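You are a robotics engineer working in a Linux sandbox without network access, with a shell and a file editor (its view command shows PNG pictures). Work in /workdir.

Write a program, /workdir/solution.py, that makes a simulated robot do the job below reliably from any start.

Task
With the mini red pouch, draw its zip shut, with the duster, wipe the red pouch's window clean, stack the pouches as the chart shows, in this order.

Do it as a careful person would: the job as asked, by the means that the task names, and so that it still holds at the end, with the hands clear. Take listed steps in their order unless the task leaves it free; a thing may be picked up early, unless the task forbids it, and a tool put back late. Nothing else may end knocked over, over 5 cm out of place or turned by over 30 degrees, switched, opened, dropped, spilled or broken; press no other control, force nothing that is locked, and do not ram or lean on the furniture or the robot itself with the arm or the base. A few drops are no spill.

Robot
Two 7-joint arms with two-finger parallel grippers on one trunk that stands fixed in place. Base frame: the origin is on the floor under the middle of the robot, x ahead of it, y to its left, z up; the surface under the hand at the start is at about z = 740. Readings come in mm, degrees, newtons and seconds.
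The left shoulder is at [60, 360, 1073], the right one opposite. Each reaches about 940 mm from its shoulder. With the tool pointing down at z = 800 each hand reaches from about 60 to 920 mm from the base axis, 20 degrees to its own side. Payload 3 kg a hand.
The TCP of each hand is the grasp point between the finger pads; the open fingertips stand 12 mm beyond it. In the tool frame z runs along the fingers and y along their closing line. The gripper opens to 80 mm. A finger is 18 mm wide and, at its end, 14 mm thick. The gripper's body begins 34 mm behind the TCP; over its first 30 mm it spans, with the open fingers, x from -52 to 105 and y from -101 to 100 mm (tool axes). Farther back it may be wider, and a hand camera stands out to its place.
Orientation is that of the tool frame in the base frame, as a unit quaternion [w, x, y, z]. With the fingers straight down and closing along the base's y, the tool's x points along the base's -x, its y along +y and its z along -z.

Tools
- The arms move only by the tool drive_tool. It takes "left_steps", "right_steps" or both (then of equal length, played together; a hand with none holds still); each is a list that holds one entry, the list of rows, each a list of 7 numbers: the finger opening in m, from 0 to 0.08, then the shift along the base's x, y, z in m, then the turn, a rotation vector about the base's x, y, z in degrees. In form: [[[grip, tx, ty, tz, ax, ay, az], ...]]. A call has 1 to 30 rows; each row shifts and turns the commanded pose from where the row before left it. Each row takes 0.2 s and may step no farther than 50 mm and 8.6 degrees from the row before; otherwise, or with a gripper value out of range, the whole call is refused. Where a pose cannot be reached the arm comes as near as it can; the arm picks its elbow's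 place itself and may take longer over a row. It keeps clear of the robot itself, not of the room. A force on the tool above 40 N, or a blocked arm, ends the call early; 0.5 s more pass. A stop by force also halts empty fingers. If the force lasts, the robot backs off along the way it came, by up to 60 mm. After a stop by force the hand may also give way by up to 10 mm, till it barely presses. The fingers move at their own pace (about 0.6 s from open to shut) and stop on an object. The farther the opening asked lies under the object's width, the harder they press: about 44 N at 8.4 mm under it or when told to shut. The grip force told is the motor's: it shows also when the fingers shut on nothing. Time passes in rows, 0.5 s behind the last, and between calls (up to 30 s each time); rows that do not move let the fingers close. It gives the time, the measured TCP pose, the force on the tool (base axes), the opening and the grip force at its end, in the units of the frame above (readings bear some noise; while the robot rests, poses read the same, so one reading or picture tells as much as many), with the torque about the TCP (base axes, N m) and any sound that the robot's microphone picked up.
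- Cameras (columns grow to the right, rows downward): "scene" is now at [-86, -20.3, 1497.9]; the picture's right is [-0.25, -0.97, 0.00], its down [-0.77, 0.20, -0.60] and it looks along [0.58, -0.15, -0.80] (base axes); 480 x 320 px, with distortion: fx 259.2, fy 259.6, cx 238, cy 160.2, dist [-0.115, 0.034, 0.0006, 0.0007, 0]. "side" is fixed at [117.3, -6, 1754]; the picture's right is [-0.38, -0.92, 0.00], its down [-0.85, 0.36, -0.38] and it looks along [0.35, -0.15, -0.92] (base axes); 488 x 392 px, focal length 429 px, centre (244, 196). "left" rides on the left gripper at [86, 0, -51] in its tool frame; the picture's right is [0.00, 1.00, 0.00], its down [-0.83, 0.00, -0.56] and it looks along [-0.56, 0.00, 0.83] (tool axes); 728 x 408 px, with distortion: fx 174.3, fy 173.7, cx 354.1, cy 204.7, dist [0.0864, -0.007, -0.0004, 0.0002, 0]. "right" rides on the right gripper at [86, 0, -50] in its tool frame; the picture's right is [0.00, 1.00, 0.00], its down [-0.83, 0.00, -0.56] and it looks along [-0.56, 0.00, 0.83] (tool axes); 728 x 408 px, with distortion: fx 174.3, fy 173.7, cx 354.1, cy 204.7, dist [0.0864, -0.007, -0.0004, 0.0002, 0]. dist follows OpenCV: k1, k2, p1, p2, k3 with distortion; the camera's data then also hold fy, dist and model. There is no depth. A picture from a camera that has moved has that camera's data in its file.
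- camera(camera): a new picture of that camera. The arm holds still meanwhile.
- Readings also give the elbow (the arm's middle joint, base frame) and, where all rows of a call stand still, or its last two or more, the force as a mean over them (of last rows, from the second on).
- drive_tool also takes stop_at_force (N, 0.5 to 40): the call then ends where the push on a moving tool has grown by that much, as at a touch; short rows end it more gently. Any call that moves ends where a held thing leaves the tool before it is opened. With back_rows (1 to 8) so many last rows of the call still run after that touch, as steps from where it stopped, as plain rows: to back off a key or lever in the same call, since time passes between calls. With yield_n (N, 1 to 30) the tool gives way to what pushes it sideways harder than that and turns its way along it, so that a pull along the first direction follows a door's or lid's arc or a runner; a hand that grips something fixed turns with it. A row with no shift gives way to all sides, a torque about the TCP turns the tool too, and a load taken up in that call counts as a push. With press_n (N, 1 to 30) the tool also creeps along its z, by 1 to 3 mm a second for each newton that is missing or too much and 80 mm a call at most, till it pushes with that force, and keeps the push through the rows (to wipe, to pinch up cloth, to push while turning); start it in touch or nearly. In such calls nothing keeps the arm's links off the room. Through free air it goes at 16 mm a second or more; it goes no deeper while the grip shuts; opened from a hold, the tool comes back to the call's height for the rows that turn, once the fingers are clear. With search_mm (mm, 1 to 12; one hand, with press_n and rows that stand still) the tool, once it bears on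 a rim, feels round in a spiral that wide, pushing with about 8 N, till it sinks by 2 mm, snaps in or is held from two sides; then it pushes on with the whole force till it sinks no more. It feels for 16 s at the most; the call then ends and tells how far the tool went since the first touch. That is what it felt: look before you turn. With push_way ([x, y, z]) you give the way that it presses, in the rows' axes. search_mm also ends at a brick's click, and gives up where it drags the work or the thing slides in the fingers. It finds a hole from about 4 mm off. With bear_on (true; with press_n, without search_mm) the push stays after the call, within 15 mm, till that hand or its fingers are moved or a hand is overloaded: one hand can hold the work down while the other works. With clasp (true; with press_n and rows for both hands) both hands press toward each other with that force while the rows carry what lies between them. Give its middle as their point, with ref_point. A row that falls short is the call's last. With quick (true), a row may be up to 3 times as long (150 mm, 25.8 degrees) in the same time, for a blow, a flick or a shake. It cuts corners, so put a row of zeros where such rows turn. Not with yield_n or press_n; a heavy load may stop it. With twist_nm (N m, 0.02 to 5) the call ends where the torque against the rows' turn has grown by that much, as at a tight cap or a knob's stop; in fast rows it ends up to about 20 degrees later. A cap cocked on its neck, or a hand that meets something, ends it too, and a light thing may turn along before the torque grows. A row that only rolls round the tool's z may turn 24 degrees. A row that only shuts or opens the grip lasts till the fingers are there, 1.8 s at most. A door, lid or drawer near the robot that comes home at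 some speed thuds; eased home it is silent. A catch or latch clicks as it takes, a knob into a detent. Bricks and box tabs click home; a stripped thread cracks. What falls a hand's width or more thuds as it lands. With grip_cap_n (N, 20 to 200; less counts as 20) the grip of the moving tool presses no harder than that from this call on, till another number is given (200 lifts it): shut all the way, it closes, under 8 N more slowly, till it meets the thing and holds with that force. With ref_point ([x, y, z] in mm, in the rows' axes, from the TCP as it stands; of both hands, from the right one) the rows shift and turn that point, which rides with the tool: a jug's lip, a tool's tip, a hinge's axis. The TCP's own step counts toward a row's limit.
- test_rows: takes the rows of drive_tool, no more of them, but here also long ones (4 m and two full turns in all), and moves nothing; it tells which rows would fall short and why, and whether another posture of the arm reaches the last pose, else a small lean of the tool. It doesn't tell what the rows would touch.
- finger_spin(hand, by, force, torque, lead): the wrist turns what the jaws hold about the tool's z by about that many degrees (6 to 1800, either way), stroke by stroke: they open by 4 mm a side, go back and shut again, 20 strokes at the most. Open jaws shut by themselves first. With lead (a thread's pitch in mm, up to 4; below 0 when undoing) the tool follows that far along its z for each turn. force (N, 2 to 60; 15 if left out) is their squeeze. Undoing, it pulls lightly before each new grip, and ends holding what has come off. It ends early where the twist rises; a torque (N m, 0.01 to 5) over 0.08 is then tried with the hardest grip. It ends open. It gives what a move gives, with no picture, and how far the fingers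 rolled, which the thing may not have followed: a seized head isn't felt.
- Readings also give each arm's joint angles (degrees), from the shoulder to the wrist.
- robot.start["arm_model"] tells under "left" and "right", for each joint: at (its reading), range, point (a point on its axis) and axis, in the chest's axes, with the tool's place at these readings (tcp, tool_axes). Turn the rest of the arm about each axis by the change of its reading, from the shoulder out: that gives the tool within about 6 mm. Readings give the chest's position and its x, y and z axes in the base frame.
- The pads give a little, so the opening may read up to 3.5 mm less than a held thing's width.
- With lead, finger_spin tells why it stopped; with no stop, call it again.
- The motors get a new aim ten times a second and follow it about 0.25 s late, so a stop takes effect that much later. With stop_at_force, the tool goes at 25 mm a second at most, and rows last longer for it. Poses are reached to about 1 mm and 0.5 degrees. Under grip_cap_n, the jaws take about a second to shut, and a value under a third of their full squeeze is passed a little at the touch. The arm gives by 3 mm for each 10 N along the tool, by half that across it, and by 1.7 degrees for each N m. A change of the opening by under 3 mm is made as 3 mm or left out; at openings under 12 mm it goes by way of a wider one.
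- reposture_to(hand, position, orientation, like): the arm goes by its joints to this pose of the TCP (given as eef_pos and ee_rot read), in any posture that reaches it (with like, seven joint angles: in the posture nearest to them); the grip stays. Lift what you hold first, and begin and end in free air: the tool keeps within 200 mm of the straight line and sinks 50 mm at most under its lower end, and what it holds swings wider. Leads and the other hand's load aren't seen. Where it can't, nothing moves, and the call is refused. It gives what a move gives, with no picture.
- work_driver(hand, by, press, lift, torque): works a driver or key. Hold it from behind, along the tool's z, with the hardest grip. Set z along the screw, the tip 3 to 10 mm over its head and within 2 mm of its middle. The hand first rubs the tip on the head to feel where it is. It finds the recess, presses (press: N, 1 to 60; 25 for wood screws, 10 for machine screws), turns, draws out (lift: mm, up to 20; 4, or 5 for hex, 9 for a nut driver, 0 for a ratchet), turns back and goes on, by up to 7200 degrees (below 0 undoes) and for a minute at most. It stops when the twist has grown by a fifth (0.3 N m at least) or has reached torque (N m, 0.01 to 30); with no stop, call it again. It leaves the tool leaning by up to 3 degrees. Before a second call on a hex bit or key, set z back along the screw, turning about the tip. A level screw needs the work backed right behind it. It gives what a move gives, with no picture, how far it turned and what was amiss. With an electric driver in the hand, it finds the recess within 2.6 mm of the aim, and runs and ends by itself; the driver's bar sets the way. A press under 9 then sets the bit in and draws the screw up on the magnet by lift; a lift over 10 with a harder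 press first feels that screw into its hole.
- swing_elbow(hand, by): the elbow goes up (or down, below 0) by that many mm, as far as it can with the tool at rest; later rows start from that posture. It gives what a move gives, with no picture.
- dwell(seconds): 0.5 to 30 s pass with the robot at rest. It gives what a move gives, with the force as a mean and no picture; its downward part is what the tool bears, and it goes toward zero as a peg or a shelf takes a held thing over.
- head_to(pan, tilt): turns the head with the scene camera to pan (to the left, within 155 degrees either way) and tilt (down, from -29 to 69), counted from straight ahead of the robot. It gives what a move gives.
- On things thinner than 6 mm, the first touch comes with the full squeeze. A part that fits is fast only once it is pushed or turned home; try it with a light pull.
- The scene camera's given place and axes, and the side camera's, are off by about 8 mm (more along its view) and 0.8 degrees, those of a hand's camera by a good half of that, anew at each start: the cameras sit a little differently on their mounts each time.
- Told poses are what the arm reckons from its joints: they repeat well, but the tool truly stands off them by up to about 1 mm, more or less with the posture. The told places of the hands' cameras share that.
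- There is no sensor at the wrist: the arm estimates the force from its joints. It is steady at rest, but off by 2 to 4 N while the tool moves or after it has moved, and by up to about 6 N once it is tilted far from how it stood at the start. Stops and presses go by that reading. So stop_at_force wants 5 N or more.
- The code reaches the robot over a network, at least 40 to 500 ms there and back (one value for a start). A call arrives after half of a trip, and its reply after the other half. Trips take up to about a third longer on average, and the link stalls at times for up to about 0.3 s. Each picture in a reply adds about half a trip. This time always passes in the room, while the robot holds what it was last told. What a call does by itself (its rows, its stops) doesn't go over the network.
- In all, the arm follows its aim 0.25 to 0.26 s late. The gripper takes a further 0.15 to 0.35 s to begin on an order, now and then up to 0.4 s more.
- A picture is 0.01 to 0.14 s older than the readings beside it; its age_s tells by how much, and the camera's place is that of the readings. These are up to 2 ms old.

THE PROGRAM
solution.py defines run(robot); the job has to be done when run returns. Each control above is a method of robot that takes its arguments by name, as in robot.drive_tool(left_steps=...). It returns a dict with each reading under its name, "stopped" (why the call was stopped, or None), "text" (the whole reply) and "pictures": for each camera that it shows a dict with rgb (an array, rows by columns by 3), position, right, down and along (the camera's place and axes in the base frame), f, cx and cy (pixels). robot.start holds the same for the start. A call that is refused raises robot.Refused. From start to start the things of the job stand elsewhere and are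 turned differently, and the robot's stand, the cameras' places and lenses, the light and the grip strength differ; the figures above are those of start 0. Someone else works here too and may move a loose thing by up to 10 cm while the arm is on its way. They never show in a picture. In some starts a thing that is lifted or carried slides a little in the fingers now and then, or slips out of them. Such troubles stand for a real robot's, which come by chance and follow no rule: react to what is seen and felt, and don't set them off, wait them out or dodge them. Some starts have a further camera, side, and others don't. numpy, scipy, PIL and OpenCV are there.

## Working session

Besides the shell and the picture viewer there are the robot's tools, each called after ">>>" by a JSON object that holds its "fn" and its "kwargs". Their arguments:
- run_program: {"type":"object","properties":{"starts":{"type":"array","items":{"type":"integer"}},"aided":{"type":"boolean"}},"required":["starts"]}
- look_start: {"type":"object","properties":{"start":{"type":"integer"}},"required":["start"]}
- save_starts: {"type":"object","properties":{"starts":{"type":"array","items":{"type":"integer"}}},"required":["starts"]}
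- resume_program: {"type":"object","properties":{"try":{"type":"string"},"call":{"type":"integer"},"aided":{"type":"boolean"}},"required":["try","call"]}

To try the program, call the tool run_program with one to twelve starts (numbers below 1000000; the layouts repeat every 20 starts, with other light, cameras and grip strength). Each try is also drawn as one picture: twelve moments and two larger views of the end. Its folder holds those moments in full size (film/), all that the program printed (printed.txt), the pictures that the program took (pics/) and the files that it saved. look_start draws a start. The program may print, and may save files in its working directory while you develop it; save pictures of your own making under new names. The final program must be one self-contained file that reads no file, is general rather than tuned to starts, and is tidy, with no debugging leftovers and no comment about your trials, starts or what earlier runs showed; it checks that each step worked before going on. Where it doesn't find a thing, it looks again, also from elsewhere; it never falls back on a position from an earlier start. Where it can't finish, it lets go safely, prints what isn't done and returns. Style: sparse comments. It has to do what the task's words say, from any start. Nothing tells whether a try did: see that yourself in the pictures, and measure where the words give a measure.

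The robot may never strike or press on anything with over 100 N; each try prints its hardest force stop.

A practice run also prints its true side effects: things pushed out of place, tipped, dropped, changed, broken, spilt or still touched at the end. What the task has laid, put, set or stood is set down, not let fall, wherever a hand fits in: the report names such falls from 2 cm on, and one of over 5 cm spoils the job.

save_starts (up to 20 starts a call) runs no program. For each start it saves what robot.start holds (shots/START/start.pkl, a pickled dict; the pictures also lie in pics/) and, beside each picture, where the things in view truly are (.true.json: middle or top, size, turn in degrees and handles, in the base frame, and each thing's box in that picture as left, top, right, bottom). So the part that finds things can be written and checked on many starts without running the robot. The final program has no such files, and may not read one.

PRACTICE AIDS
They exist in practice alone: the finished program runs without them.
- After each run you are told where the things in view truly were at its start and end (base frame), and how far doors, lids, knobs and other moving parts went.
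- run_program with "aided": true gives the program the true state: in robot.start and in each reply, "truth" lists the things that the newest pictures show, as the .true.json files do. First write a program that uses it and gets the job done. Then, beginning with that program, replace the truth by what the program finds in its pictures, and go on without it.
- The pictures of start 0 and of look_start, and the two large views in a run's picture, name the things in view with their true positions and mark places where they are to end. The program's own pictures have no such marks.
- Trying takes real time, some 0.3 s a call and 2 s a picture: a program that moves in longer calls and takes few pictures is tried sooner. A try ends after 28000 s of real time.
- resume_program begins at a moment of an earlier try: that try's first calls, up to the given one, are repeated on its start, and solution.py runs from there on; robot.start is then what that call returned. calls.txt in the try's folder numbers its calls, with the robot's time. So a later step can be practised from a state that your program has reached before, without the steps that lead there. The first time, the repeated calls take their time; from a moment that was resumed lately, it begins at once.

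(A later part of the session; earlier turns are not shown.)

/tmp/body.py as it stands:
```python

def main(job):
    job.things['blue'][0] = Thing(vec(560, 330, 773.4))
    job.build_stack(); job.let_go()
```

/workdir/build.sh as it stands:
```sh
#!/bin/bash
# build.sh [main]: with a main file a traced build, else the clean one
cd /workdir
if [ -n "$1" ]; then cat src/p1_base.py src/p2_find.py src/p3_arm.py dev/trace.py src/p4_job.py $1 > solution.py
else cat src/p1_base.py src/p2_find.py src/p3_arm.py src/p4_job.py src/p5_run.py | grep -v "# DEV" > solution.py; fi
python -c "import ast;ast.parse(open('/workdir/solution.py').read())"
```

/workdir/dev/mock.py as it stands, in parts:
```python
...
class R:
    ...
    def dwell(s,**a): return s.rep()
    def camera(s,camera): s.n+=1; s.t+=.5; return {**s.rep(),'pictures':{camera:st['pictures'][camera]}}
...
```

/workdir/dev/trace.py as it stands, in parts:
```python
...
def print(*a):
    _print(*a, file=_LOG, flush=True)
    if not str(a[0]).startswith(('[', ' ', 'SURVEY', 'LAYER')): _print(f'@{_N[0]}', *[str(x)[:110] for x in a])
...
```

```bash
cd /workdir && cp tmp/src055/p4_job.py src/p4_job.py && ./build.sh && cmp solution.py tmp/solution_055.py && echo same; cat runs/053_start77/printed.txt; ls runs/053_start77/film runs/053_start77/pics | tr '\n' ' '; tail -70 runs/053_start77/calls.txt | cut -c1-110
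```

```text
same
add_layer: stopped in row 14 (right hand): the held thing left the tool; the commanded pose is now the measured one
add_layer: the rack thing was not found
add_layer: the rack thing was not found
add_layer: the rack thing was not found
Not done: stacking the pouches
runs/053_start77/film: 00_0s.png 01_28s.png 02_55s.png 03_90s.png 04_113s.png 05_149s.png 06_191s.png 07_242s.png 08_308s.png 09_408s.png 10_506s.png 11_601s.png  runs/053_start77/pics: 000_left.json 000_left.png 000_right.json 000_right.png 000_scene.json 000_scene.png 000_side.json 000_side.png 001_left.json 001_left.png 002_right.json 002_right.png 004_scene.json 004_scene.png 006_left.json 006_left.png 008_left.json 008_left.png 011_left.json 011_left.png 015_right.json 015_right.png 025_right.json 025_right.png 028_right.json 028_right.png 030_right.json 030_right.png 033_right.json 033_right.png 036_right.json 036_right.png 060_right.json 060_right.png 063_right.json 063_right.png 066_right.json 066_right.png 070_right.json 070_right.png 079_left.json 079_left.png 097_left.json 097_left.png 107_left.json 107_left.png 125_left.json 125_left.png 136_right.json 136_right.png 138_right.json 138_right.png 140_right.json 140_right.png 147_right.json 147_right.png 159_right.json 159_right.png 168_right.json 168_right.png 172_right.json 172_right.png 183_right.json 183_right.png 185_right.json 185_right.png 192_right.json 192_right.png 199_right.json 199_right.png 206_right.json 206_right.png 209_right.json 209_right.png 214_left.json 214_left.png 226_right.json 226_right.png 229_right.json 229_right.png 240_right.json 240_right.png 242_right.json 242_right.png 249_right.json 249_right.png 258_right.json 258_right.png 264_right.json 264_right.png 272_right.json 272_right.png 274_right.json 274_right.png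 284_right.json 284_right.png 286_right.json 286_right.png 288_right.json 288_right.png 294_right.json 294_right.png 304_right.json 304_right.png 306_right.json 306_right.png 308_right.json 308_right.png 310_right.json 310_right.png 312_right.json 312_right.png 314_right.json 314_right.png 316_right.json 316_right.png 322_right.json 322_right.png 324_right.json 324_right.png 326_right.json 326_right.png 328_right.json 328_right.png 330_right.json 330_right.png 332_right.json 332_right.png 337_right.json 337_right.png 339_right.json 339_right.png 341_right.json 341_right.png 344_right.json 344_right.png 346_right.json 346_right.png 348_right.json 348_right.png 238 497.6 s drive_tool
239 501.8 s drive_tool
240 503.2 s drive_tool
241 506.1 s drive_tool
242 508.9 s reposture_to
243 509.0 s camera
244 510.6 s reposture_to
245 510.7 s camera
246 513.0 s reposture_to
247 513.1 s camera
248 516.8 s drive_tool
249 519.6 s drive_tool
250 521.8 s drive_tool
251 524.0 s drive_tool
252 526.4 s reposture_to
253 526.5 s camera
254 530.3 s drive_tool
255 531.7 s drive_tool
256 532.9 s drive_tool
257 534.1 s drive_tool
258 536.4 s reposture_to
259 538.5 s reposture_to
260 541.5 s reposture_to
261 543.6 s drive_tool
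262 543.7 s camera
263 546.0 s reposture_to
264 546.0 s camera
265 548.5 s reposture_to
266 548.6 s camera
267 551.2 s reposture_to
268 551.3 s camera
269 554.2 s reposture_to
270 554.3 s camera
271 556.1 s reposture_to
272 556.2 s camera
273 558.2 s reposture_to
274 558.3 s camera
275 560.1 s drive_tool
276 561.3 s drive_tool
277 563.2 s reposture_to
278 565.9 s reposture_to
279 566.0 s camera
280 568.5 s reposture_to
281 568.6 s camera
282 570.3 s reposture_to
283 570.4 s camera
284 572.4 s reposture_to
285 572.5 s camera
286 574.3 s reposture_to
287 574.4 s camera
288 576.4 s reposture_to
289 576.5 s camera
290 578.2 s drive_tool
291 579.4 s drive_tool
292 581.3 s reposture_to
293 584.0 s reposture_to
294 584.1 s camera
295 586.6 s reposture_to
296 586.6 s camera
297 589.1 s reposture_to
298 589.2 s camera
299 591.9 s reposture_to
300 592.0 s camera
301 594.0 s reposture_to
302 594.0 s camera
303 596.0 s reposture_to
304 596.1 s camera
305 597.9 s drive_tool
306 599.1 s drive_tool
307 601.0 s reposture_to
```

View /workdir/runs/053_start77/film.png

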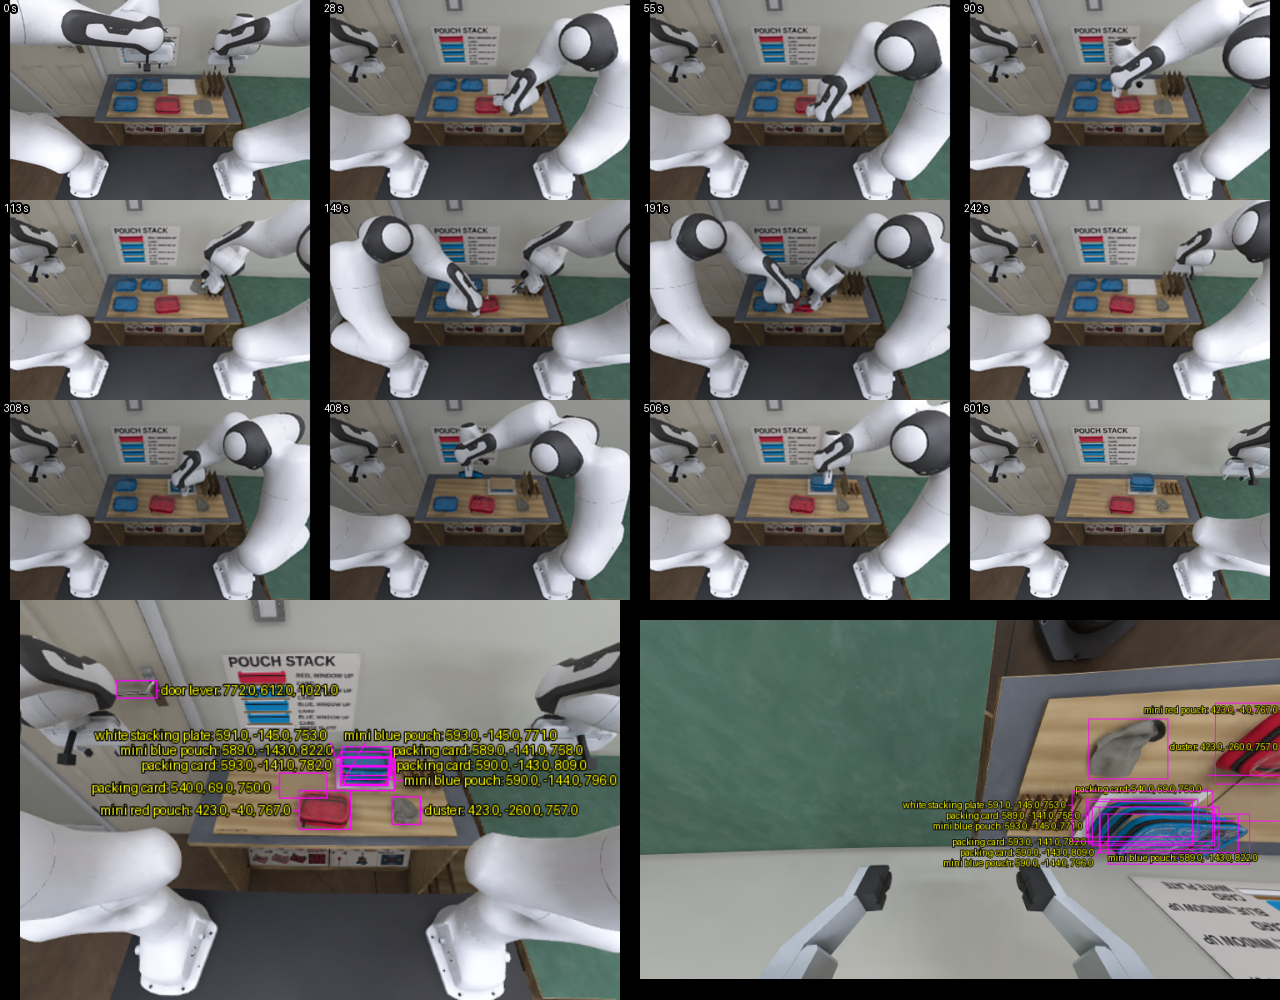

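```bash
cd /workdir && cat src/p1_base.py src/p2_find.py
```

```text
"""Zip the red pouch shut, wipe its window, and stack cards and pouches on the plate."""
import itertools
from collections import namedtuple

import cv2
import numpy as np
from scipy import ndimage
from scipy.spatial.transform import Rotation

X, Y, Z = np.eye(3)
DOWN = np.diag([-1.0, 1.0, -1.0])
TIP = 12.0


# ---------------------------------------------------------------- geometry

def vec(*values):
    return np.array(values, float)


def norm(v):
    return float(np.linalg.norm(v))


def turn(axis, degrees):
    return Rotation.from_rotvec(np.radians(degrees) * axis).as_matrix()


def rotvec(rot):
    return Rotation.from_matrix(rot).as_rotvec(degrees=True)


def heading(degrees):
    a = np.radians(degrees)
    return np.stack([np.cos(a), np.sin(a), np.zeros_like(a)], -1)


def wrap(angle, about=0.0, period=180.0):
    return about + (angle - about + period / 2) % period - period / 2


def at_height(point, z):
    return vec(point[0], point[1], z)


def tool(yaw, pitch=0.0, roll=0.0):
    """Fingers down; pitch leans the hand to its camera's side, roll along its closing line."""
    return turn(Z, yaw) @ turn(Y, -pitch) @ turn(X, -roll) @ DOWN


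def search(score, start, spans, steps, rounds=4):
    """Coarse-to-fine grid search; score takes one candidate per row."""
    best, steps = np.array(start, float), np.array(steps, float)
    counts = np.ceil(np.array(spans) / steps).astype(int)
    for _ in range(rounds):
        grid = best + np.array(list(itertools.product(*(range(-n, n + 1) for n in counts)))) * steps
        values = np.concatenate([score(grid[i:i + 1000]) for i in range(0, len(grid), 1000)])
        best, steps, counts = grid[values.argmax()], steps / 2, np.minimum(2 * counts, 2)
    return best, float(values.max())


# ---------------------------------------------------------------- pictures

def white_balance(rgb):
    """The gains that turn the palest part of a picture grey."""
    pixels = cv2.blur(np.asarray(rgb, np.float32), (5, 5)).reshape(-1, 3) + 1
    pale = pixels[pixels.min(axis=1) >= np.percentile(pixels.min(axis=1), 70)]
    return np.median(pale[:, 1:2] / pale, axis=0)


class View:
    def __init__(self, picture, eye, axes):
        self.rgb = np.asarray(picture['rgb'], np.float32)
        self.log = np.log(cv2.GaussianBlur(self.rgb, (0, 0), 0.7) + 8)
        self.eye, self.axes = eye, axes
        self.focal = vec(picture['f'], picture.get('fy', picture['f']))
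        self.centre = vec(picture['cx'], picture['cy'])
        self.dist = picture.get('dist', [0.0] * 5)
        self.free = np.ones(self.rgb.shape[:2], np.float32)

    def project(self, points):
        local = (points - self.eye) @ self.axes.T
        depth = np.maximum(local[..., 2], 1e-3)
        x, y = local[..., 0] / depth, local[..., 1] / depth
        k1, k2, p1, p2, k3 = self.dist
        x, y = np.clip(x, -9, 9), np.clip(y, -9, 9)
        r = np.minimum(x * x + y * y, 7)
        u = x * k + 2 * p1 * x * y + p2 * (r + 2 * x * x)
        v = y * k + 2 * p2 * x * y + p1 * (r + 2 * y * y)
        return np.stack([u, v], -1) * self.focal + self.centre

    @staticmethod
    def sample(image, pixels):
        return cv2.remap(image, pixels.astype(np.float32), None, cv2.INTER_LINEAR)

    def across(self, image, points, way, gap):
        """The image on both sides of a line through the points, and where both sides show."""
        pixels = self.project(points)
        along = self.project(points + way) - pixels
        side = along[..., ::-1] * (gap, -gap) / (np.linalg.norm(along, axis=-1, keepdims=True) + 1e-9)
        seen = self.sample(self.free, pixels + side) * self.sample(self.free, pixels - side) > 0.99
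        return self.sample(image, pixels + side), self.sample(image, pixels - side), seen


def polyline(corners, spacing):
    points, ways = [], []
    for a, b in zip(corners, corners[1:]):
        n = max(2, round(norm(b - a) / spacing))
        points += [a + (b - a) * (i + 0.5) / n for i in range(n)]
        ways += [(b - a) / norm(b - a)] * n
    return np.array(points), np.array(ways)


PAD = [(8.7, 0, 12), (8.7, 9.5, 12), (9.5, 9.5, -3), (-9.5, 9.5, -3), (-9.5, 0, -3), (-9.0, 0, 9)]


def fit_mount(view, opening):
    """How far the camera sits off its told place, from the outline of the black pads (tool axes)."""
    pad = np.array(PAD) + Y * opening / 2
    points, ways = map(np.vstack, zip(polyline(pad, 2), polyline(pad[::-1] * (1, -1, 1), 2)))
    grey = view.log.max(axis=2)

    def score(shifts, gap):
        outside, inside, seen = view.across(grey, points - shifts[:, None], ways, gap)
        return (np.tanh(outside - inside) * seen).mean(axis=1)

    shift, quality = search(lambda s: score(s, 3.0), (0, 0, 0), (12, 12, 12), (2, 1.5, 1.5), 2)
    return search(lambda s: score(s, 0.7), shift, (2, 2, 2), (0.5, 0.5, 0.5), 3)[0], quality


# ---------------------------------------------------------------- finding things

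POUCH, CORNER = vec(52.3, 76.8), 26.0
PLATE, CARD = vec(72.5, 100), vec(55, 80)
THICK = {'red': 36.0, 'blue': 24.5, 'card': 2.0, 'plate': 8.0, 'duster': 3.0, 'rack': 110.0}
ZIP_DEPTH, ZIP_END, PULL = 15.5, 64.0, 27.0


class Thing(namedtuple('Thing', 'pos yaw', defaults=(0.0,))):
    """The middle of a thing's top, and the heading of its short axis."""

    def at(self, x, y, z=0.0):
        return self.pos + turn(Z, self.yaw) @ vec(x, y, z)

    def local(self, point):
        return (point - self.pos) @ turn(Z, self.yaw)

    def gap(self, half, point):
        return norm(np.maximum(abs(self.local(point)[:2]) - half, 0))


def apart(a, b):
    return norm((a - b)[:2])


def placed(points, poses):
    """Points turned and shifted by each row of x, y, yaw."""
    ahead, left = heading(poses[:, 2:]), heading(poses[:, 2:] + 90)
    return points[:, :1] * ahead + points[:, 1:2] * left + points[:, 2:] * Z + poses[:, None] * (1, 1, 0)


def disc(size):
    return cv2.getStructuringElement(cv2.MORPH_ELLIPSE, (int(size) | 1,) * 2)


def colour_mask(view, colour):
    """Pale colours are judged against the board's wood, which takes out the camera's cast."""
    r, g, b = np.moveaxis(view.log, 2, 0)
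    tan = (r - b > 0.24) & (r - g < 0.36) & (g - b > 0.1)
    wood = tan & (g >= np.percentile(g[tan], 95) - 0.3) if tan.any() else ~tan
    warm, light = r - b - np.median((r - b)[wood]), g - np.median(g[wood])
    masks = {
        'red': (r - g > 0.45) & (b - g > -0.12),
        'blue': (b - r > 0.4) & (b - g > 0.1),
        'wood': (abs(warm) < 0.15) & (r - g < 0.3) & (light > -0.45),
        'rack': tan & (light < -0.5),
        'plate': (abs(warm + 0.38) < 0.18) & (light > -0.2),
        'duster': (abs(warm + 0.28) < 0.12) & (abs(light + 0.45) < 0.4),
        'pull': np.interp(light, (-1.05, -0.7), (1, 0)) * (abs(r - g) < 0.4),
    }
    return masks[colour].astype(np.float32)


class Plan:
    """A view redrawn square on, as if all that it shows lay in one plane."""

    def __init__(self, view, middle, half, cell, axes=(X, Y), wall=np.inf):
        rows, columns = (np.arange(-h, h + cell, cell) for h in half)
        self.points = middle + rows[:, None, None] * axes[0] + columns[:, None] * axes[1]
        self.view, self.cell, self.pixels = view, cell, view.project(self.points)
        self.seen = (self.show(view.free) > 0.99) & (self.points[..., 0] < wall)

    def show(self, image):
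        return self.view.sample(image, self.pixels)

    def mask(self, colour):
        return self.seen & (self.show(colour_mask(self.view, colour)) > 0.5)

    def morph(self, mask, how, size):
        return cv2.morphologyEx(mask.astype(np.uint8), how, disc(size / self.cell)) > 0

    def blobs(self, colour, least, fill=0, trim=0, within=True):
        """Patches of a colour with at least that area, the largest first."""
        mask = self.morph(self.mask(colour) & within, cv2.MORPH_CLOSE, fill)
        labels, _ = ndimage.label(self.morph(mask, cv2.MORPH_OPEN, trim))
        areas = np.bincount(labels.ravel())[1:] * self.cell ** 2
        return [labels == i + 1 for i in np.argsort(-areas) if areas[i] >= least]

    def oblong(self, blob):
        points = self.points[blob]
        (x, y), (a, b), angle = cv2.minAreaRect(points[:, :2].astype(np.float32))
        return Thing(vec(x, y, points[0, 2]), wrap(angle + 90 * (a > b)))


def find_layout(view, floor, wall):
    """Rough places of everything on the board that bears the red pouch, from afar."""
    plan = Plan(view, vec(650, 0, floor + 12), (500, 850), 3.0, wall=wall - 25)
    reds = plan.blobs('red', 5000, 12, 12)
    for wood in plan.blobs('wood', 40000, trim=12):
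        board = wood.any(axis=1)[:, None] & wood.any(axis=0)
        red = [blob for blob in reds if board[blob].mean() > 0.6]
        if red:
            near = plan.morph(board, cv2.MORPH_DILATE, 120)
            found = {
                'red': red[:1],
                'blue': plan.blobs('blue', 6000, 0, 60, near),
                'duster': plan.blobs('duster', 2500, 6, 36, board)[:1],
                'plate': plan.blobs('plate', 14000, 0, 75, near)[:1],
                'rack': plan.blobs('rack', 4000, 15, 45, board)[:1],
            }
            return {kind: [Thing(at_height(pos, floor + THICK[kind]), yaw) for pos, yaw in map(plan.oblong, blobs)]
                    for kind, blobs in found.items() if blobs}
    return {}


def find_bare_spot(view, near):
    plan = Plan(view, near, (60, 170), 2.0)
    room = ndimage.distance_transform_edt(np.pad(plan.morph(plan.mask('wood'), cv2.MORPH_CLOSE, 10), 1))[1:-1, 1:-1]
    return plan.points[np.unravel_index(room.argmax(), room.shape)] if room.max() > 12 else None


def find_chart_bar(view, x):
    """Where the line of sight to the chart's red bar crosses the upright plane at x."""
    plan = Plan(view, vec(x, view.eye[1], 1100), (270, 700), 2.0, (Z, Y))
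    blue = plan.morph(plan.mask('blue'), cv2.MORPH_DILATE, 60)
    bars = [blob for blob in plan.blobs('red', 600, 14) if blue[blob].any()]
    return plan.points[bars[0]].mean(axis=0) if bars else None


def crossing(eyes, points):
    ways = [(point - eye) / norm(point - eye) for eye, point in zip(eyes, points)]
    across = [np.eye(3) - np.outer(way, way) for way in ways]
    return np.linalg.solve(sum(across), sum(a @ eye for a, eye in zip(across, eyes)))


def read_chart(view, bar, floor):
    """The layers from the bottom up: coloured bars are pouches, thin tan ones are cards."""
    plan = Plan(view, at_height(bar, floor + 280), (220, 35), 1.0, (Z, Y))
    seen = plan.seen.all(axis=1)
    r, g, b = plan.show(view.log).mean(axis=1).T
    blue, red = (ndimage.binary_closing(seen & rows, np.ones(9)) for rows in (b - r > 0.5, r - g > 0.6))
    rest = seen & ~blue & ~red
    if not rest.any():
        return []
    paper = rest & (g >= np.median(g[rest]))
    card = rest & (g - b > np.median((g - b)[paper]) + 0.06) & (g < np.median(g[paper]) - 0.15)
    layers = [(band.start, kind) for kind, rows, least in (('blue', blue, 15), ('red', red, 15), ('card', card, 3))
              for band, in ndimage.find_objects(ndimage.label(rows)[0]) if band.stop - band.start >= least]
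    return [kind for _, kind in sorted(layers)]


def fit_outline(view, unlike, guess, half, corner=0.0, thick=0.0):
    """The pose at which the image steps up most clearly across the outline of a box."""
    arc = (0, 30, 60, 90) if corner else (0,)
    corners = [vec(*(half - corner), 0) * np.sign(heading(45.0 + q)) + corner * heading(q + a + 0.0)
               for q in (0, 90, 180, 270) for a in arc]
    points, ways = polyline(corners + corners[:1], 9)

    def score(poses, gaps):
        at, way = placed(points + Z * guess.pos[2], poses), placed(ways, poses * Z)
        at[..., 2] -= thick * (np.cross(view.eye - at, way)[..., 2] > 0)
        sides = [view.across(unlike, at, way, gap) for gap in gaps]
        return np.mean([np.tanh((out - inside) / (0.1 + inside)) * seen for inside, out, seen in sides], axis=(0, 2))

    pixel = view.focal[0] / norm(guess.pos - view.eye)
    pose, quality = search(lambda p: score(p, [7 * pixel]), (*guess.pos[:2], guess.yaw), (30, 30, 18), (5, 5, 6), 1)
    if quality < 0.7:
        pose, _ = search(lambda p: score(p, [9 * pixel]) * (1 - np.hypot(*(p - guess.pos).T[:2]) / 600),
                         pose, (130, 130, 90), (10, 10, 10), 1)
    gaps = vec(0.8, 2, 4.5) * pixel
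    (x, y, yaw), quality = search(lambda p: score(p, gaps), pose, (9, 9, 8), (3, 3, 2))
    return Thing(vec(x, y, guess.pos[2]), wrap(yaw, guess.yaw)), quality


def find(view, kind, guess):
    """The thing near the guess, and how well it shows, from 0 to 1."""
    if kind == 'rack':
        return find_racked_card(view, guess)
    if kind == 'duster':
        return find_duster(view, guess)
    if kind == 'card':
        return find_flat_card(view, guess)
    unlike = 1 - cv2.morphologyEx(colour_mask(view, kind), cv2.MORPH_CLOSE, disc(9))
    shape = (PLATE, 0.0) if kind == 'plate' else (POUCH, CORNER)
    return fit_outline(view, 0.25 * unlike, guess, *shape, THICK[kind])


def find_flat_card(view, guess):
    """It has nearly the board's colour, so only part of its outline shows well."""
    plan = Plan(view, guess.pos, (40, 40), 4.0)
    tan = plan.mask('wood')
    if not tan.any():
        return guess, 0.0
    image = view.log - np.median(plan.show(view.log)[tan], axis=0)
    card, quality = fit_outline(view, np.hypot(image[..., 1], 3 * (image[..., 0] - image[..., 2])), guess, CARD)
    return card, min(1.7 * quality, 1) * Plan(view, card.pos, (36, 36), 4.0).mask('wood').mean()


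def find_duster(view, guess):
    plan = Plan(view, guess.pos, (190, 190), 2.0)
    ground, best = plan.mask('wood') + 0.4 * plan.mask('red'), (guess, 0.0)
    for blob in plan.blobs('duster', 1500, 8, 24):
        around = plan.morph(blob, cv2.MORPH_DILATE, 24) & ~plan.morph(blob, cv2.MORPH_DILATE, 10)
        whole = np.interp(plan.seen[around].mean(), (0.8, 1), (0, 1))
        quality = (ground[around].mean() + whole) / 2 * (blob.sum() * plan.cell ** 2 < 15000)
        if quality > best[1]:
            best = Thing(plan.points[blob].mean(axis=0)), quality
    return best


def find_racked_card(view, guess):
    """An upright card, by its light cut edges round a dark face; its yaw is that of its top edge."""
    w = CARD[1]
    points, ways = polyline(vec((-w, 0, -70), (-w, 0, 0), (w, 0, 0), (w, 0, -50)) + Z * guess.pos[2], 6)
    inner = points * (0.93, 1, 1) - Z * 7
    green = np.ascontiguousarray(view.log[..., 1])

    def score(poses, gap):
        at = placed(points, poses)
        one, other, seen = view.across(green, at, placed(ways, poses * Z), gap)
        edge, face = (view.sample(green, view.project(p)) for p in (at, placed(inner, poses)))
        peak = np.tanh(4 * (edge - one)) + np.tanh(4 * (edge - other))
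        return np.average((peak + np.tanh(4 * (edge - face))) * seen, 1, 1 + abs(ways[:, 2])) / 2

    pose, _ = search(lambda p: score(p, 3.0), (*guess.pos[:2], 0), (51, 130, 4), (3, 1.3, 2), 1)
    (x, y, yaw), quality = search(lambda p: score(p, 2.5), pose, (18, 1.5, 1.5), (1, 0.5, 0.5), 2)
    return Thing(vec(x, y, guess.pos[2]), yaw), quality


def edge_width(view, pos, rot):
    """How wide a held card's top edge shows against the black pads; it narrows if the card slides."""
    plan = Plan(view, pos - rot[:, 2] * 3, (5, 8), 0.1, rot.T)
    profile = plan.show(view.rgb).mean(axis=(0, 2))
    profile = profile / max(np.percentile(profile, 30), 1)
    return plan.cell * np.interp(profile, (1.3, max(2.2, profile.max())), (0, 1)).sum()


def zip_track(s):
    """The slider's place on a pouch and the heading into the pouch, s mm on from the middle of its end."""
    straight, arc = POUCH[0] - CORNER, CORNER * np.pi / 2
    inward = 90 + np.sign(s) * np.clip((abs(s) - straight) / arc, 0, 1) * 90
    middle = np.stack([np.clip(s, -straight, straight), CORNER - POUCH[1] + np.maximum(abs(s) - straight - arc, 0),
                       np.full_like(inward, -ZIP_DEPTH)], -1)
    return middle - (CORNER + 1) * heading(inward), inward


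def find_pull(views, pouch, expected):
    """How far along its track the slider is, where its pull's tip is on the pouch, and how well the pull shows."""
    band = pouch.pos + zip_track(np.arange(-110.0, 111, 4))[0] @ turn(Z, -pouch.yaw)
    darks = [cv2.polylines(colour_mask(view, 'pull'), [view.project(band).round().astype(np.int32)], False, 0.3, 8)
             for view in views]
    darks = [cv2.GaussianBlur(dark, (0, 0), 1.5) for dark in darks]
    lengths = PULL + vec(-17, -14, -11, -8, -5, -2, 2, 5)[:, None]
    weights = vec(1, 1, 1, 1, 1, 2, -2, -1) / 7

    def ray(poses):
        s, swing, droop = poses.T
        slider, inward = zip_track(s)
        slope = heading(droop)
        return slider[:, None], -(heading(inward + swing) * slope[:, :1] + Z * slope[:, 1:2])[:, None]

    def score(poses):
        slider, way = (part @ turn(Z, -pouch.yaw) for part in ray(poses))
        at, total = pouch.pos + slider + way * lengths, 0
        for view, dark in zip(views, darks):
            one, other, seen = view.across(dark, at, way, 7 * view.focal[0] / norm(pouch.pos - view.eye))
            total = total + ((view.sample(dark, view.project(at)) - (one + other) / 2) * seen) @ weights
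        return total / len(views) * (abs(poses[:, 0]) < ZIP_END + 6)

    pose, quality = search(score, (expected, 0, 21), (40, 88, 49), (2, 6, 7), 3)
    slider, way = ray(pose[None])
    return pose[0], (slider + way * PULL).ravel(), quality


def find_slider(view, pouch):
    """How far along its track the slider is, from a close view of the pull hanging before the red wall."""
    red, drops = colour_mask(view, 'red'), np.arange(5.0, 11)

    def score(poses):
        s, slope = poses.T[..., None]
        total = 0
        for aside in np.arange(-7.5, 8):
            points = zip_track(s + slope * (drops - 1) + aside)[0] - drops[:, None] * Z
            pixels = view.project(pouch.pos + points @ turn(Z, -pouch.yaw))
            total = total - np.cos(aside * np.pi / 8) * view.sample(red, pixels)
        return total.mean(axis=1) / 5

    (s, _), quality = search(score, (ZIP_END - 10, 0), (18, 1.2), (1, 0.2), 3)
    return s, quality
```

```bash
cd /workdir && cat dev/rv.py; cat dev/m3.py; cat dev/mk.py; cat > solution.py <<'EOF'
def show(tag, o):
    print(tag, o.get('t'), o.get('right_eef_pos'), o.get('right_ee_rot'), o.get('right_opening'), o.get('stopped'))
    for t in o.get('truth') or []:
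        if 'card' in t['name']:
            print('   ', t['name'], t['centre'], t.get('yaw'), t.get('tilt'))

def run(robot):
    show('start', robot.start)
    show('right', robot.camera(camera='right'))
    show('scene', robot.camera(camera='scene'))
    show('dwell', robot.dwell(seconds=2))
    show('right', robot.camera(camera='right'))
EOF
```

```text
# rv.py RUN_startN call body.py -> solution.py that revives the job's knowledge from that run and calls main(job)
import sys,glob,pickle,re,os,numpy as np
run,call,body=sys.argv[1],int(sys.argv[2]),sys.argv[3]
M={};T={}
for f in sorted(glob.glob(f'/workdir/runs/{run}/*.pkl')):
    n=int(os.path.basename(f)[:3])
    if n>max(call,23): break
    p=pickle.load(open(f,'rb'))
    if p['mount'] is not None: M[p['cam']]=(p['mount'].tolist(),p['tilt'].tolist())
tr=open(f'/workdir/runs/{run}/trace.txt').read()
m=re.search(r'SURVEY (\S+) (\S+) \[.*?\] (\[.*?\]) (\{.*\})',tr)
things=eval(m[4].replace('array','list'))
for l in tr.split(f'[{call+1}] ')[0].splitlines():
    k=re.search(r'find (red|duster) \[(.*?)\]',l)
    if k: things[k[1]]=[list(map(float,k[2].split()))]
open('/workdir/dev/m4.py','w').write(open(body).read()+f'''

def run(robot):
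    Arm.calibrate = lambda *a: None
    robot.start['pictures'] = dict(left=1, right=1)
    job = Job(robot)
    for side, (mount, tilt) in {M}.items():
        arm = getattr(job, side); arm.mount, arm.tilt = vec(*mount), vec(*tilt); arm.grip = 0 if arm.opening < 6 else round(arm.opening)
    job.floor, job.rig.wall, job.chart = {m[1]}, {m[2]}, {m[3]}
    job.rig.clear = job.floor + 155
    job.things = {{k: [Thing(vec(*p)) for p in v] for k, v in {things}.items()}}
    try: main(job)
    except Trouble as e: print('END', e)
''')
os.system('/workdir/build.sh dev/m4.py')

def run(robot):
    mode, *sets = {621.8: 's SLID=30', 592.0: 's SLID=30', 677.0: 's SLID=14', 501.0: 's SLID=24'}.get(robot.start['left_eef_pos'][0], 'zws').split()
    for s in sets: exec(s, globals())
    job = Job(robot)
    try:
        job.attempt(job.survey)
        print('SURVEY', job.floor, job.rig.wall, np.degrees(job.right.tilt).round(2).tolist(), job.chart, {k: [t.pos for t in v] for k, v in job.things.items()})
        for k, step in (('z', job.shut_zip), ('w', job.wipe_window)):
            try:
                if k in mode: job.attempt(step)
            except Trouble: print('FAILED', k)
        if 's' in mode: job.build_stack(); job.let_go()
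    except Trouble as e: print('END', e)
# mk.py "zw:0,3" "s ROLL=22:20,21" -> dev/m3.py, which picks the steps and constants by start
import sys,pickle
M={}
for a in sys.argv[1:]:
    m,l=a.split(':')
    for i in l.split(','): M[pickle.load(open(f'/workdir/shots/{i}/start.pkl','rb'))['left_eef_pos'][0]]=m
open('/workdir/dev/m3.py','w').write(f'''
def run(robot):
    mode, *sets = {M}.get(robot.start['left_eef_pos'][0], 'zws').split()
    for s in sets: exec(s, globals())
    job = Job(robot)
    try:
        job.attempt(job.survey)
        print('SURVEY', job.floor, job.rig.wall, np.degrees(job.right.tilt).round(2).tolist(), job.chart, {{k: [t.pos for t in v] for k, v in job.things.items()}})
        for k, step in (('z', job.shut_zip), ('w', job.wipe_window)):
            try:
                if k in mode: job.attempt(step)
            except Trouble: print('FAILED', k)
        if 's' in mode: job.build_stack(); job.let_go()
    except Trouble as e: print('END', e)
''')
```

>>> {"fn": "resume_program", "kwargs": {"try": "053_start77", "call": 254, "aided": true}}

```text
start 77: the program ran to its end; ended at 528 s after 4 calls; force stops 0; side effects: none; picture: runs/057_start77/film.png
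truly, at the start (base frame, mm): mini red pouch middle [417.0, -42.0, 768.0]; duster middle [420.0, -270.0, 751.0], its own corners [[469.0, -322.0, 750.0], [470.0, -217.0, 750.0], [371.0, -218.0, 750.0], [370.0, -322.0, 750.0]], 100% lying open; packing card middle [575.0, -294.0, 804.0], turned 0.0 degrees; packing card middle [575.0, -330.0, 804.0], turned 0.0 degrees; packing card middle [575.0, -366.0, 804.0], turned 0.0 degrees; packing card middle [575.0, -402.0, 804.0], turned 0.0 degrees; mini blue pouch middle [430.0, 228.0, 761.0]; mini blue pouch middle [595.0, 253.0, 761.0]; mini blue pouch middle [595.0, 66.0, 761.0]; white stacking plate middle [590.0, -145.0, 753.0], turned -90.0 degrees; pouch batch board middle [505.0, -40.0, 755.0], turned -90.0 degrees
truly, at the end (base frame, mm): mini red pouch middle [425.0, -4.0, 767.0]; duster middle [423.0, -273.0, 759.0], its own corners [[463.0, -275.0, 750.0], [466.0, -262.0, 751.0], [411.0, -234.0, 762.0], [410.0, -303.0, 750.0]], 49% lying open; packing card middle [540.0, 70.0, 750.0], turned 92.0 degrees; packing card middle [590.0, -141.0, 809.0], turned 90.0 degrees; packing card middle [593.0, -142.0, 783.0], turned 90.0 degrees; packing card middle [602.0, -143.0, 758.0], turned 90.0 degrees; mini blue pouch middle [590.0, -144.0, 826.0]; mini blue pouch middle [590.0, -144.0, 796.0]; mini blue pouch middle [593.0, -145.0, 771.0]; white stacking plate middle [590.0, -145.0, 753.0], turned -90.0 degrees; pouch batch board middle [505.0, -40.0, 755.0], turned -90.0 degrees; door lever middle [772.0, 612.0, 1021.0], turned to -0.0 degrees (shut 0.0, open 40.0)
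truly, parts that move: door lever turns from 0 (shut) to 40 (open) degrees: -0 at the start, -0 to -0 on the way, -0 at the end
start 524.9 [595.1, 68.5, 899.3] [-0.001, -0.705, 0.709, 0.001] 0.0 stopped in row 13 (right hand): the held thing left the tool; the commanded pose is now the measured one
    packing card [578.0, 71.0, 802.0] 90.0 72
    packing card [590.0, -141.0, 809.0] 90.0 4
    packing card [593.0, -142.0, 783.0] 90.0 3
    packing card [602.0, -143.0, 758.0] 90.0 0
right None None None None None
    packing card [558.0, 71.0, 790.0] 90.0 48
    packing card [590.0, -141.0, 809.0] 90.0 4
    packing card [593.0, -142.0, 783.0] 90.0 3
    packing card [602.0, -143.0, 758.0] 90.0 0
scene None None None None None
    packing card [540.0, 70.0, 753.0] 91.0 3
    packing card [590.0, -141.0, 809.0] 90.0 4
    packing card [593.0, -142.0, 783.0] 90.0 3
    packing card [602.0, -143.0, 758.0] 90.0 0
dwell 527.8 [595.0, 68.5, 899.1] [0.0, -0.705, 0.709, 0.001] 0.0 None
    packing card [540.0, 70.0, 750.0] 92.0 0
    packing card [590.0, -141.0, 809.0] 90.0 4
    packing card [593.0, -142.0, 783.0] 90.0 3
    packing card [602.0, -143.0, 758.0] 90.0 0
right None None None None None
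    packing card [540.0, 70.0, 750.0] 92.0 0
    packing card [590.0, -141.0, 809.0] 90.0 4
    packing card [593.0, -142.0, 783.0] 90.0 3
    packing card [602.0, -143.0, 758.0] 90.0 0
```

```bash
cd /workdir && cp tmp/solution_055.py solution.py
```

```text
(no output)
```

```bash
cd /workdir && diff runs/053_start77/solution.py tmp/solution_055.py; for d in runs/044_* runs/053_* runs/055_* runs/024_*; do if [ -s $d/printed.txt ]; then echo "== $d"; cut -c1-140 $d/printed.txt | head -8; fi; done
```

```text
895c895
<         arm.move(pos + Z * 3, pace=10)
---
>         arm.move(pos + Z * 4, pace=4, stop_at_force=8)
1034a1035
>         height = max(arm.pos[2], self.target().pos[2] + 145)
1037c1038
<             arm.travel(at_height(top.at(0, 30), max(arm.pos[2], top.pos[2] + 145)), (top.yaw + 90, 0, 0))
---
>             arm.travel(at_height(top.at(0, 30), height), (top.yaw + 90, 0, 0))
1042,1045c1043,1044
<             width, firm = edge_width(view, *arm.measured()), top if kind == 'plate' else self.vacant()
<             if width > 0.87 * self.card_width or not firm:
<                 return
<             if self.regrip_card(firm) < 4:
---
>             width = edge_width(view, *arm.measured())
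>             if kind == 'plate':
1047c1046,1050
<                 return
---
>                 if self.regrip_card(-8, 0):
>                     continue
>             elif width < 0.87 * self.card_width:
>                 self.regrip_card(23 - 20 * width / self.card_width, 3)
>             return
1060,1066c1063,1069
<     def regrip_card(self, spot):
<         """Stands the card on a firm spot and grips it anew; tells how far it had slid."""
<         arm, height, angles = self.right, self.right.pos[2], (spot.yaw + 90, 0, 0)
<         arm.follow([Goal(at_height(spot.pos, height), angles, pace=25), Goal(spot.pos + Z * (CARD_HANG + 38), pace=20)])
<         arm.move(spot.pos + Z * (CARD_HANG - 8), pace=1.2, stop_at_force=7)
<         slid = arm.pos[2] - spot.pos[2] - CARD_HANG
<         if slid >= 4:
---
>     def regrip_card(self, least, sag):
>         """Stands a card that has slid at least so far on the stack; tells whether it needed a new grip."""
>         arm, level = self.right, self.stack[-1][1].pos + Z * CARD_HANG
>         arm.move(level + Z * 38, pace=15)
>         arm.move(level + Z * least, pace=1.2, stop_at_force=7)
>         slid = arm.pos[2] - level[2] >= 4
>         if slid:
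1068c1071
<             arm.move(spot.pos + Z * CARD_HANG, pace=5)
---
>             arm.move(level - Z * sag, pace=5)
1070c1073,1075
<         arm.move(at_height(spot.pos, height), pace=25)
---
>             if not arm.holds():
>                 raise Trouble('the card has left the fingers')
>         arm.move(level + Z * 25, pace=15)
== runs/044_start62
wipe_window: the duster thing was not found
== runs/044_start64
wipe_window: the red thing was not found
add_layer: the blue thing was not found
add_layer: the blue thing was not found
add_layer: the blue thing was not found
add_layer: the blue thing was not found
Not done: stacking the pouches
== runs/044_start67
add_layer: the card thing was not found
add_layer: the card thing was not found
add_layer: the card thing was not found
add_layer: the card thing was not found
Not done: stacking the pouches
== runs/053_start71
wipe_window: the arm fell 7 mm short
== runs/053_start73
add_layer: stopped (right hand): the held thing left the tool; the commanded pose is now the measured one
== runs/053_start77
add_layer: stopped in row 14 (right hand): the held thing left the tool; the commanded pose is now the measured one
add_layer: the rack thing was not found
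add_layer: the rack thing was not found
add_layer: the rack thing was not found
Not done: stacking the pouches
== runs/024_start44
shut_zip: the slider is not at its end
== runs/024_start53
shut_zip: the slider is not at its end
```

```bash
cd /workdir && grep -l "left the tool" runs/*/trace.txt runs/*/printed.txt 2>/dev/null | tr '\n' ' '; echo; grep -H "left the tool" runs/*/trace.txt | grep '\[[0-9]*\] t=' | sed -E 's/ q=\[[^]]*\]//; s/ F=\[[^]]*\]//; s/; the commanded.*//; s/runs\///; s/\/trace.txt//' | cut -c1-210
```

```text
runs/017_start12/trace.txt runs/017_start8/trace.txt runs/016_start12/printed.txt runs/016_start20/printed.txt runs/016_start21/printed.txt runs/016_start23/printed.txt runs/016_start24/printed.txt runs/016_start28/printed.txt runs/017_start12/printed.txt runs/053_start73/printed.txt runs/053_start77/printed.txt runs/057_start77/printed.txt 
017_start12:[203] t=396.0 r=1541 add_layer.lay_card.swing r [ 674.3 -269.3  980.2] a=[92  0  0] e=2.2 o=0.0 g=26.2 STOP stopped (right hand): the held thing left the tool
017_start8:[118] t=220.0 r=714 build_stack.add_layer.lay_card r [ 557.7 -199.2  879.3] a=[45  0  0] e=47.5 o=0.0 g=19.4 STOP stopped in row 1 (right hand): the held thing left the tool
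```

```bash
cd /workdir && cmp solution.py tmp/solution_055.py && echo same; awk 'length>120' solution.py | wc -l; grep -n "DEV\|open(\|pickle\|print(\|truth\|time\." solution.py; python -m pyflakes solution.py 2>&1 | head; python - <<'EOF'
import ast,re
s=open('/workdir/solution.py').read(); t=ast.parse(s)
names={n.name for n in ast.walk(t) if isinstance(n,(ast.FunctionDef,ast.ClassDef))}|{n.id for n in ast.walk(t) if isinstance(n,ast.Name) and isinstance(n.ctx,ast.Store)}|{n.attr for n in ast.walk(t) if isinstance(n,ast.Attribute) and isinstance(n.ctx,ast.Store)}
print([n for n in names if len(re.findall(r'\b'+n+r'\b',s))<2])
EOF
grep -n "#" solution.py
```

```text
same
0
636:                print(f'{step.__name__}: {trouble}')
654:                print(f'clearing the {arm.side} hand: {trouble}')
1167:        print('Not done:', ', '.join(undone))
python3.13: No module named pyflakes
['run']
15:# ---------------------------------------------------------------- geometry
62:# ---------------------------------------------------------------- pictures
132:# ---------------------------------------------------------------- finding things
413:# ---------------------------------------------------------------- arms
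615:# ---------------------------------------------------------------- the job
666:    # -- looking
790:    # -- the zip
843:            outward = X * 0.3 * max(s - max(start, 32), 0)  # keeps the pull taut round the last corner
851:        closer = np.clip(CORNER + 12 - apart(tip, core), 0, 4)  # for a pull that hangs down the wall
876:    # -- the window
953:    # -- the stack
```

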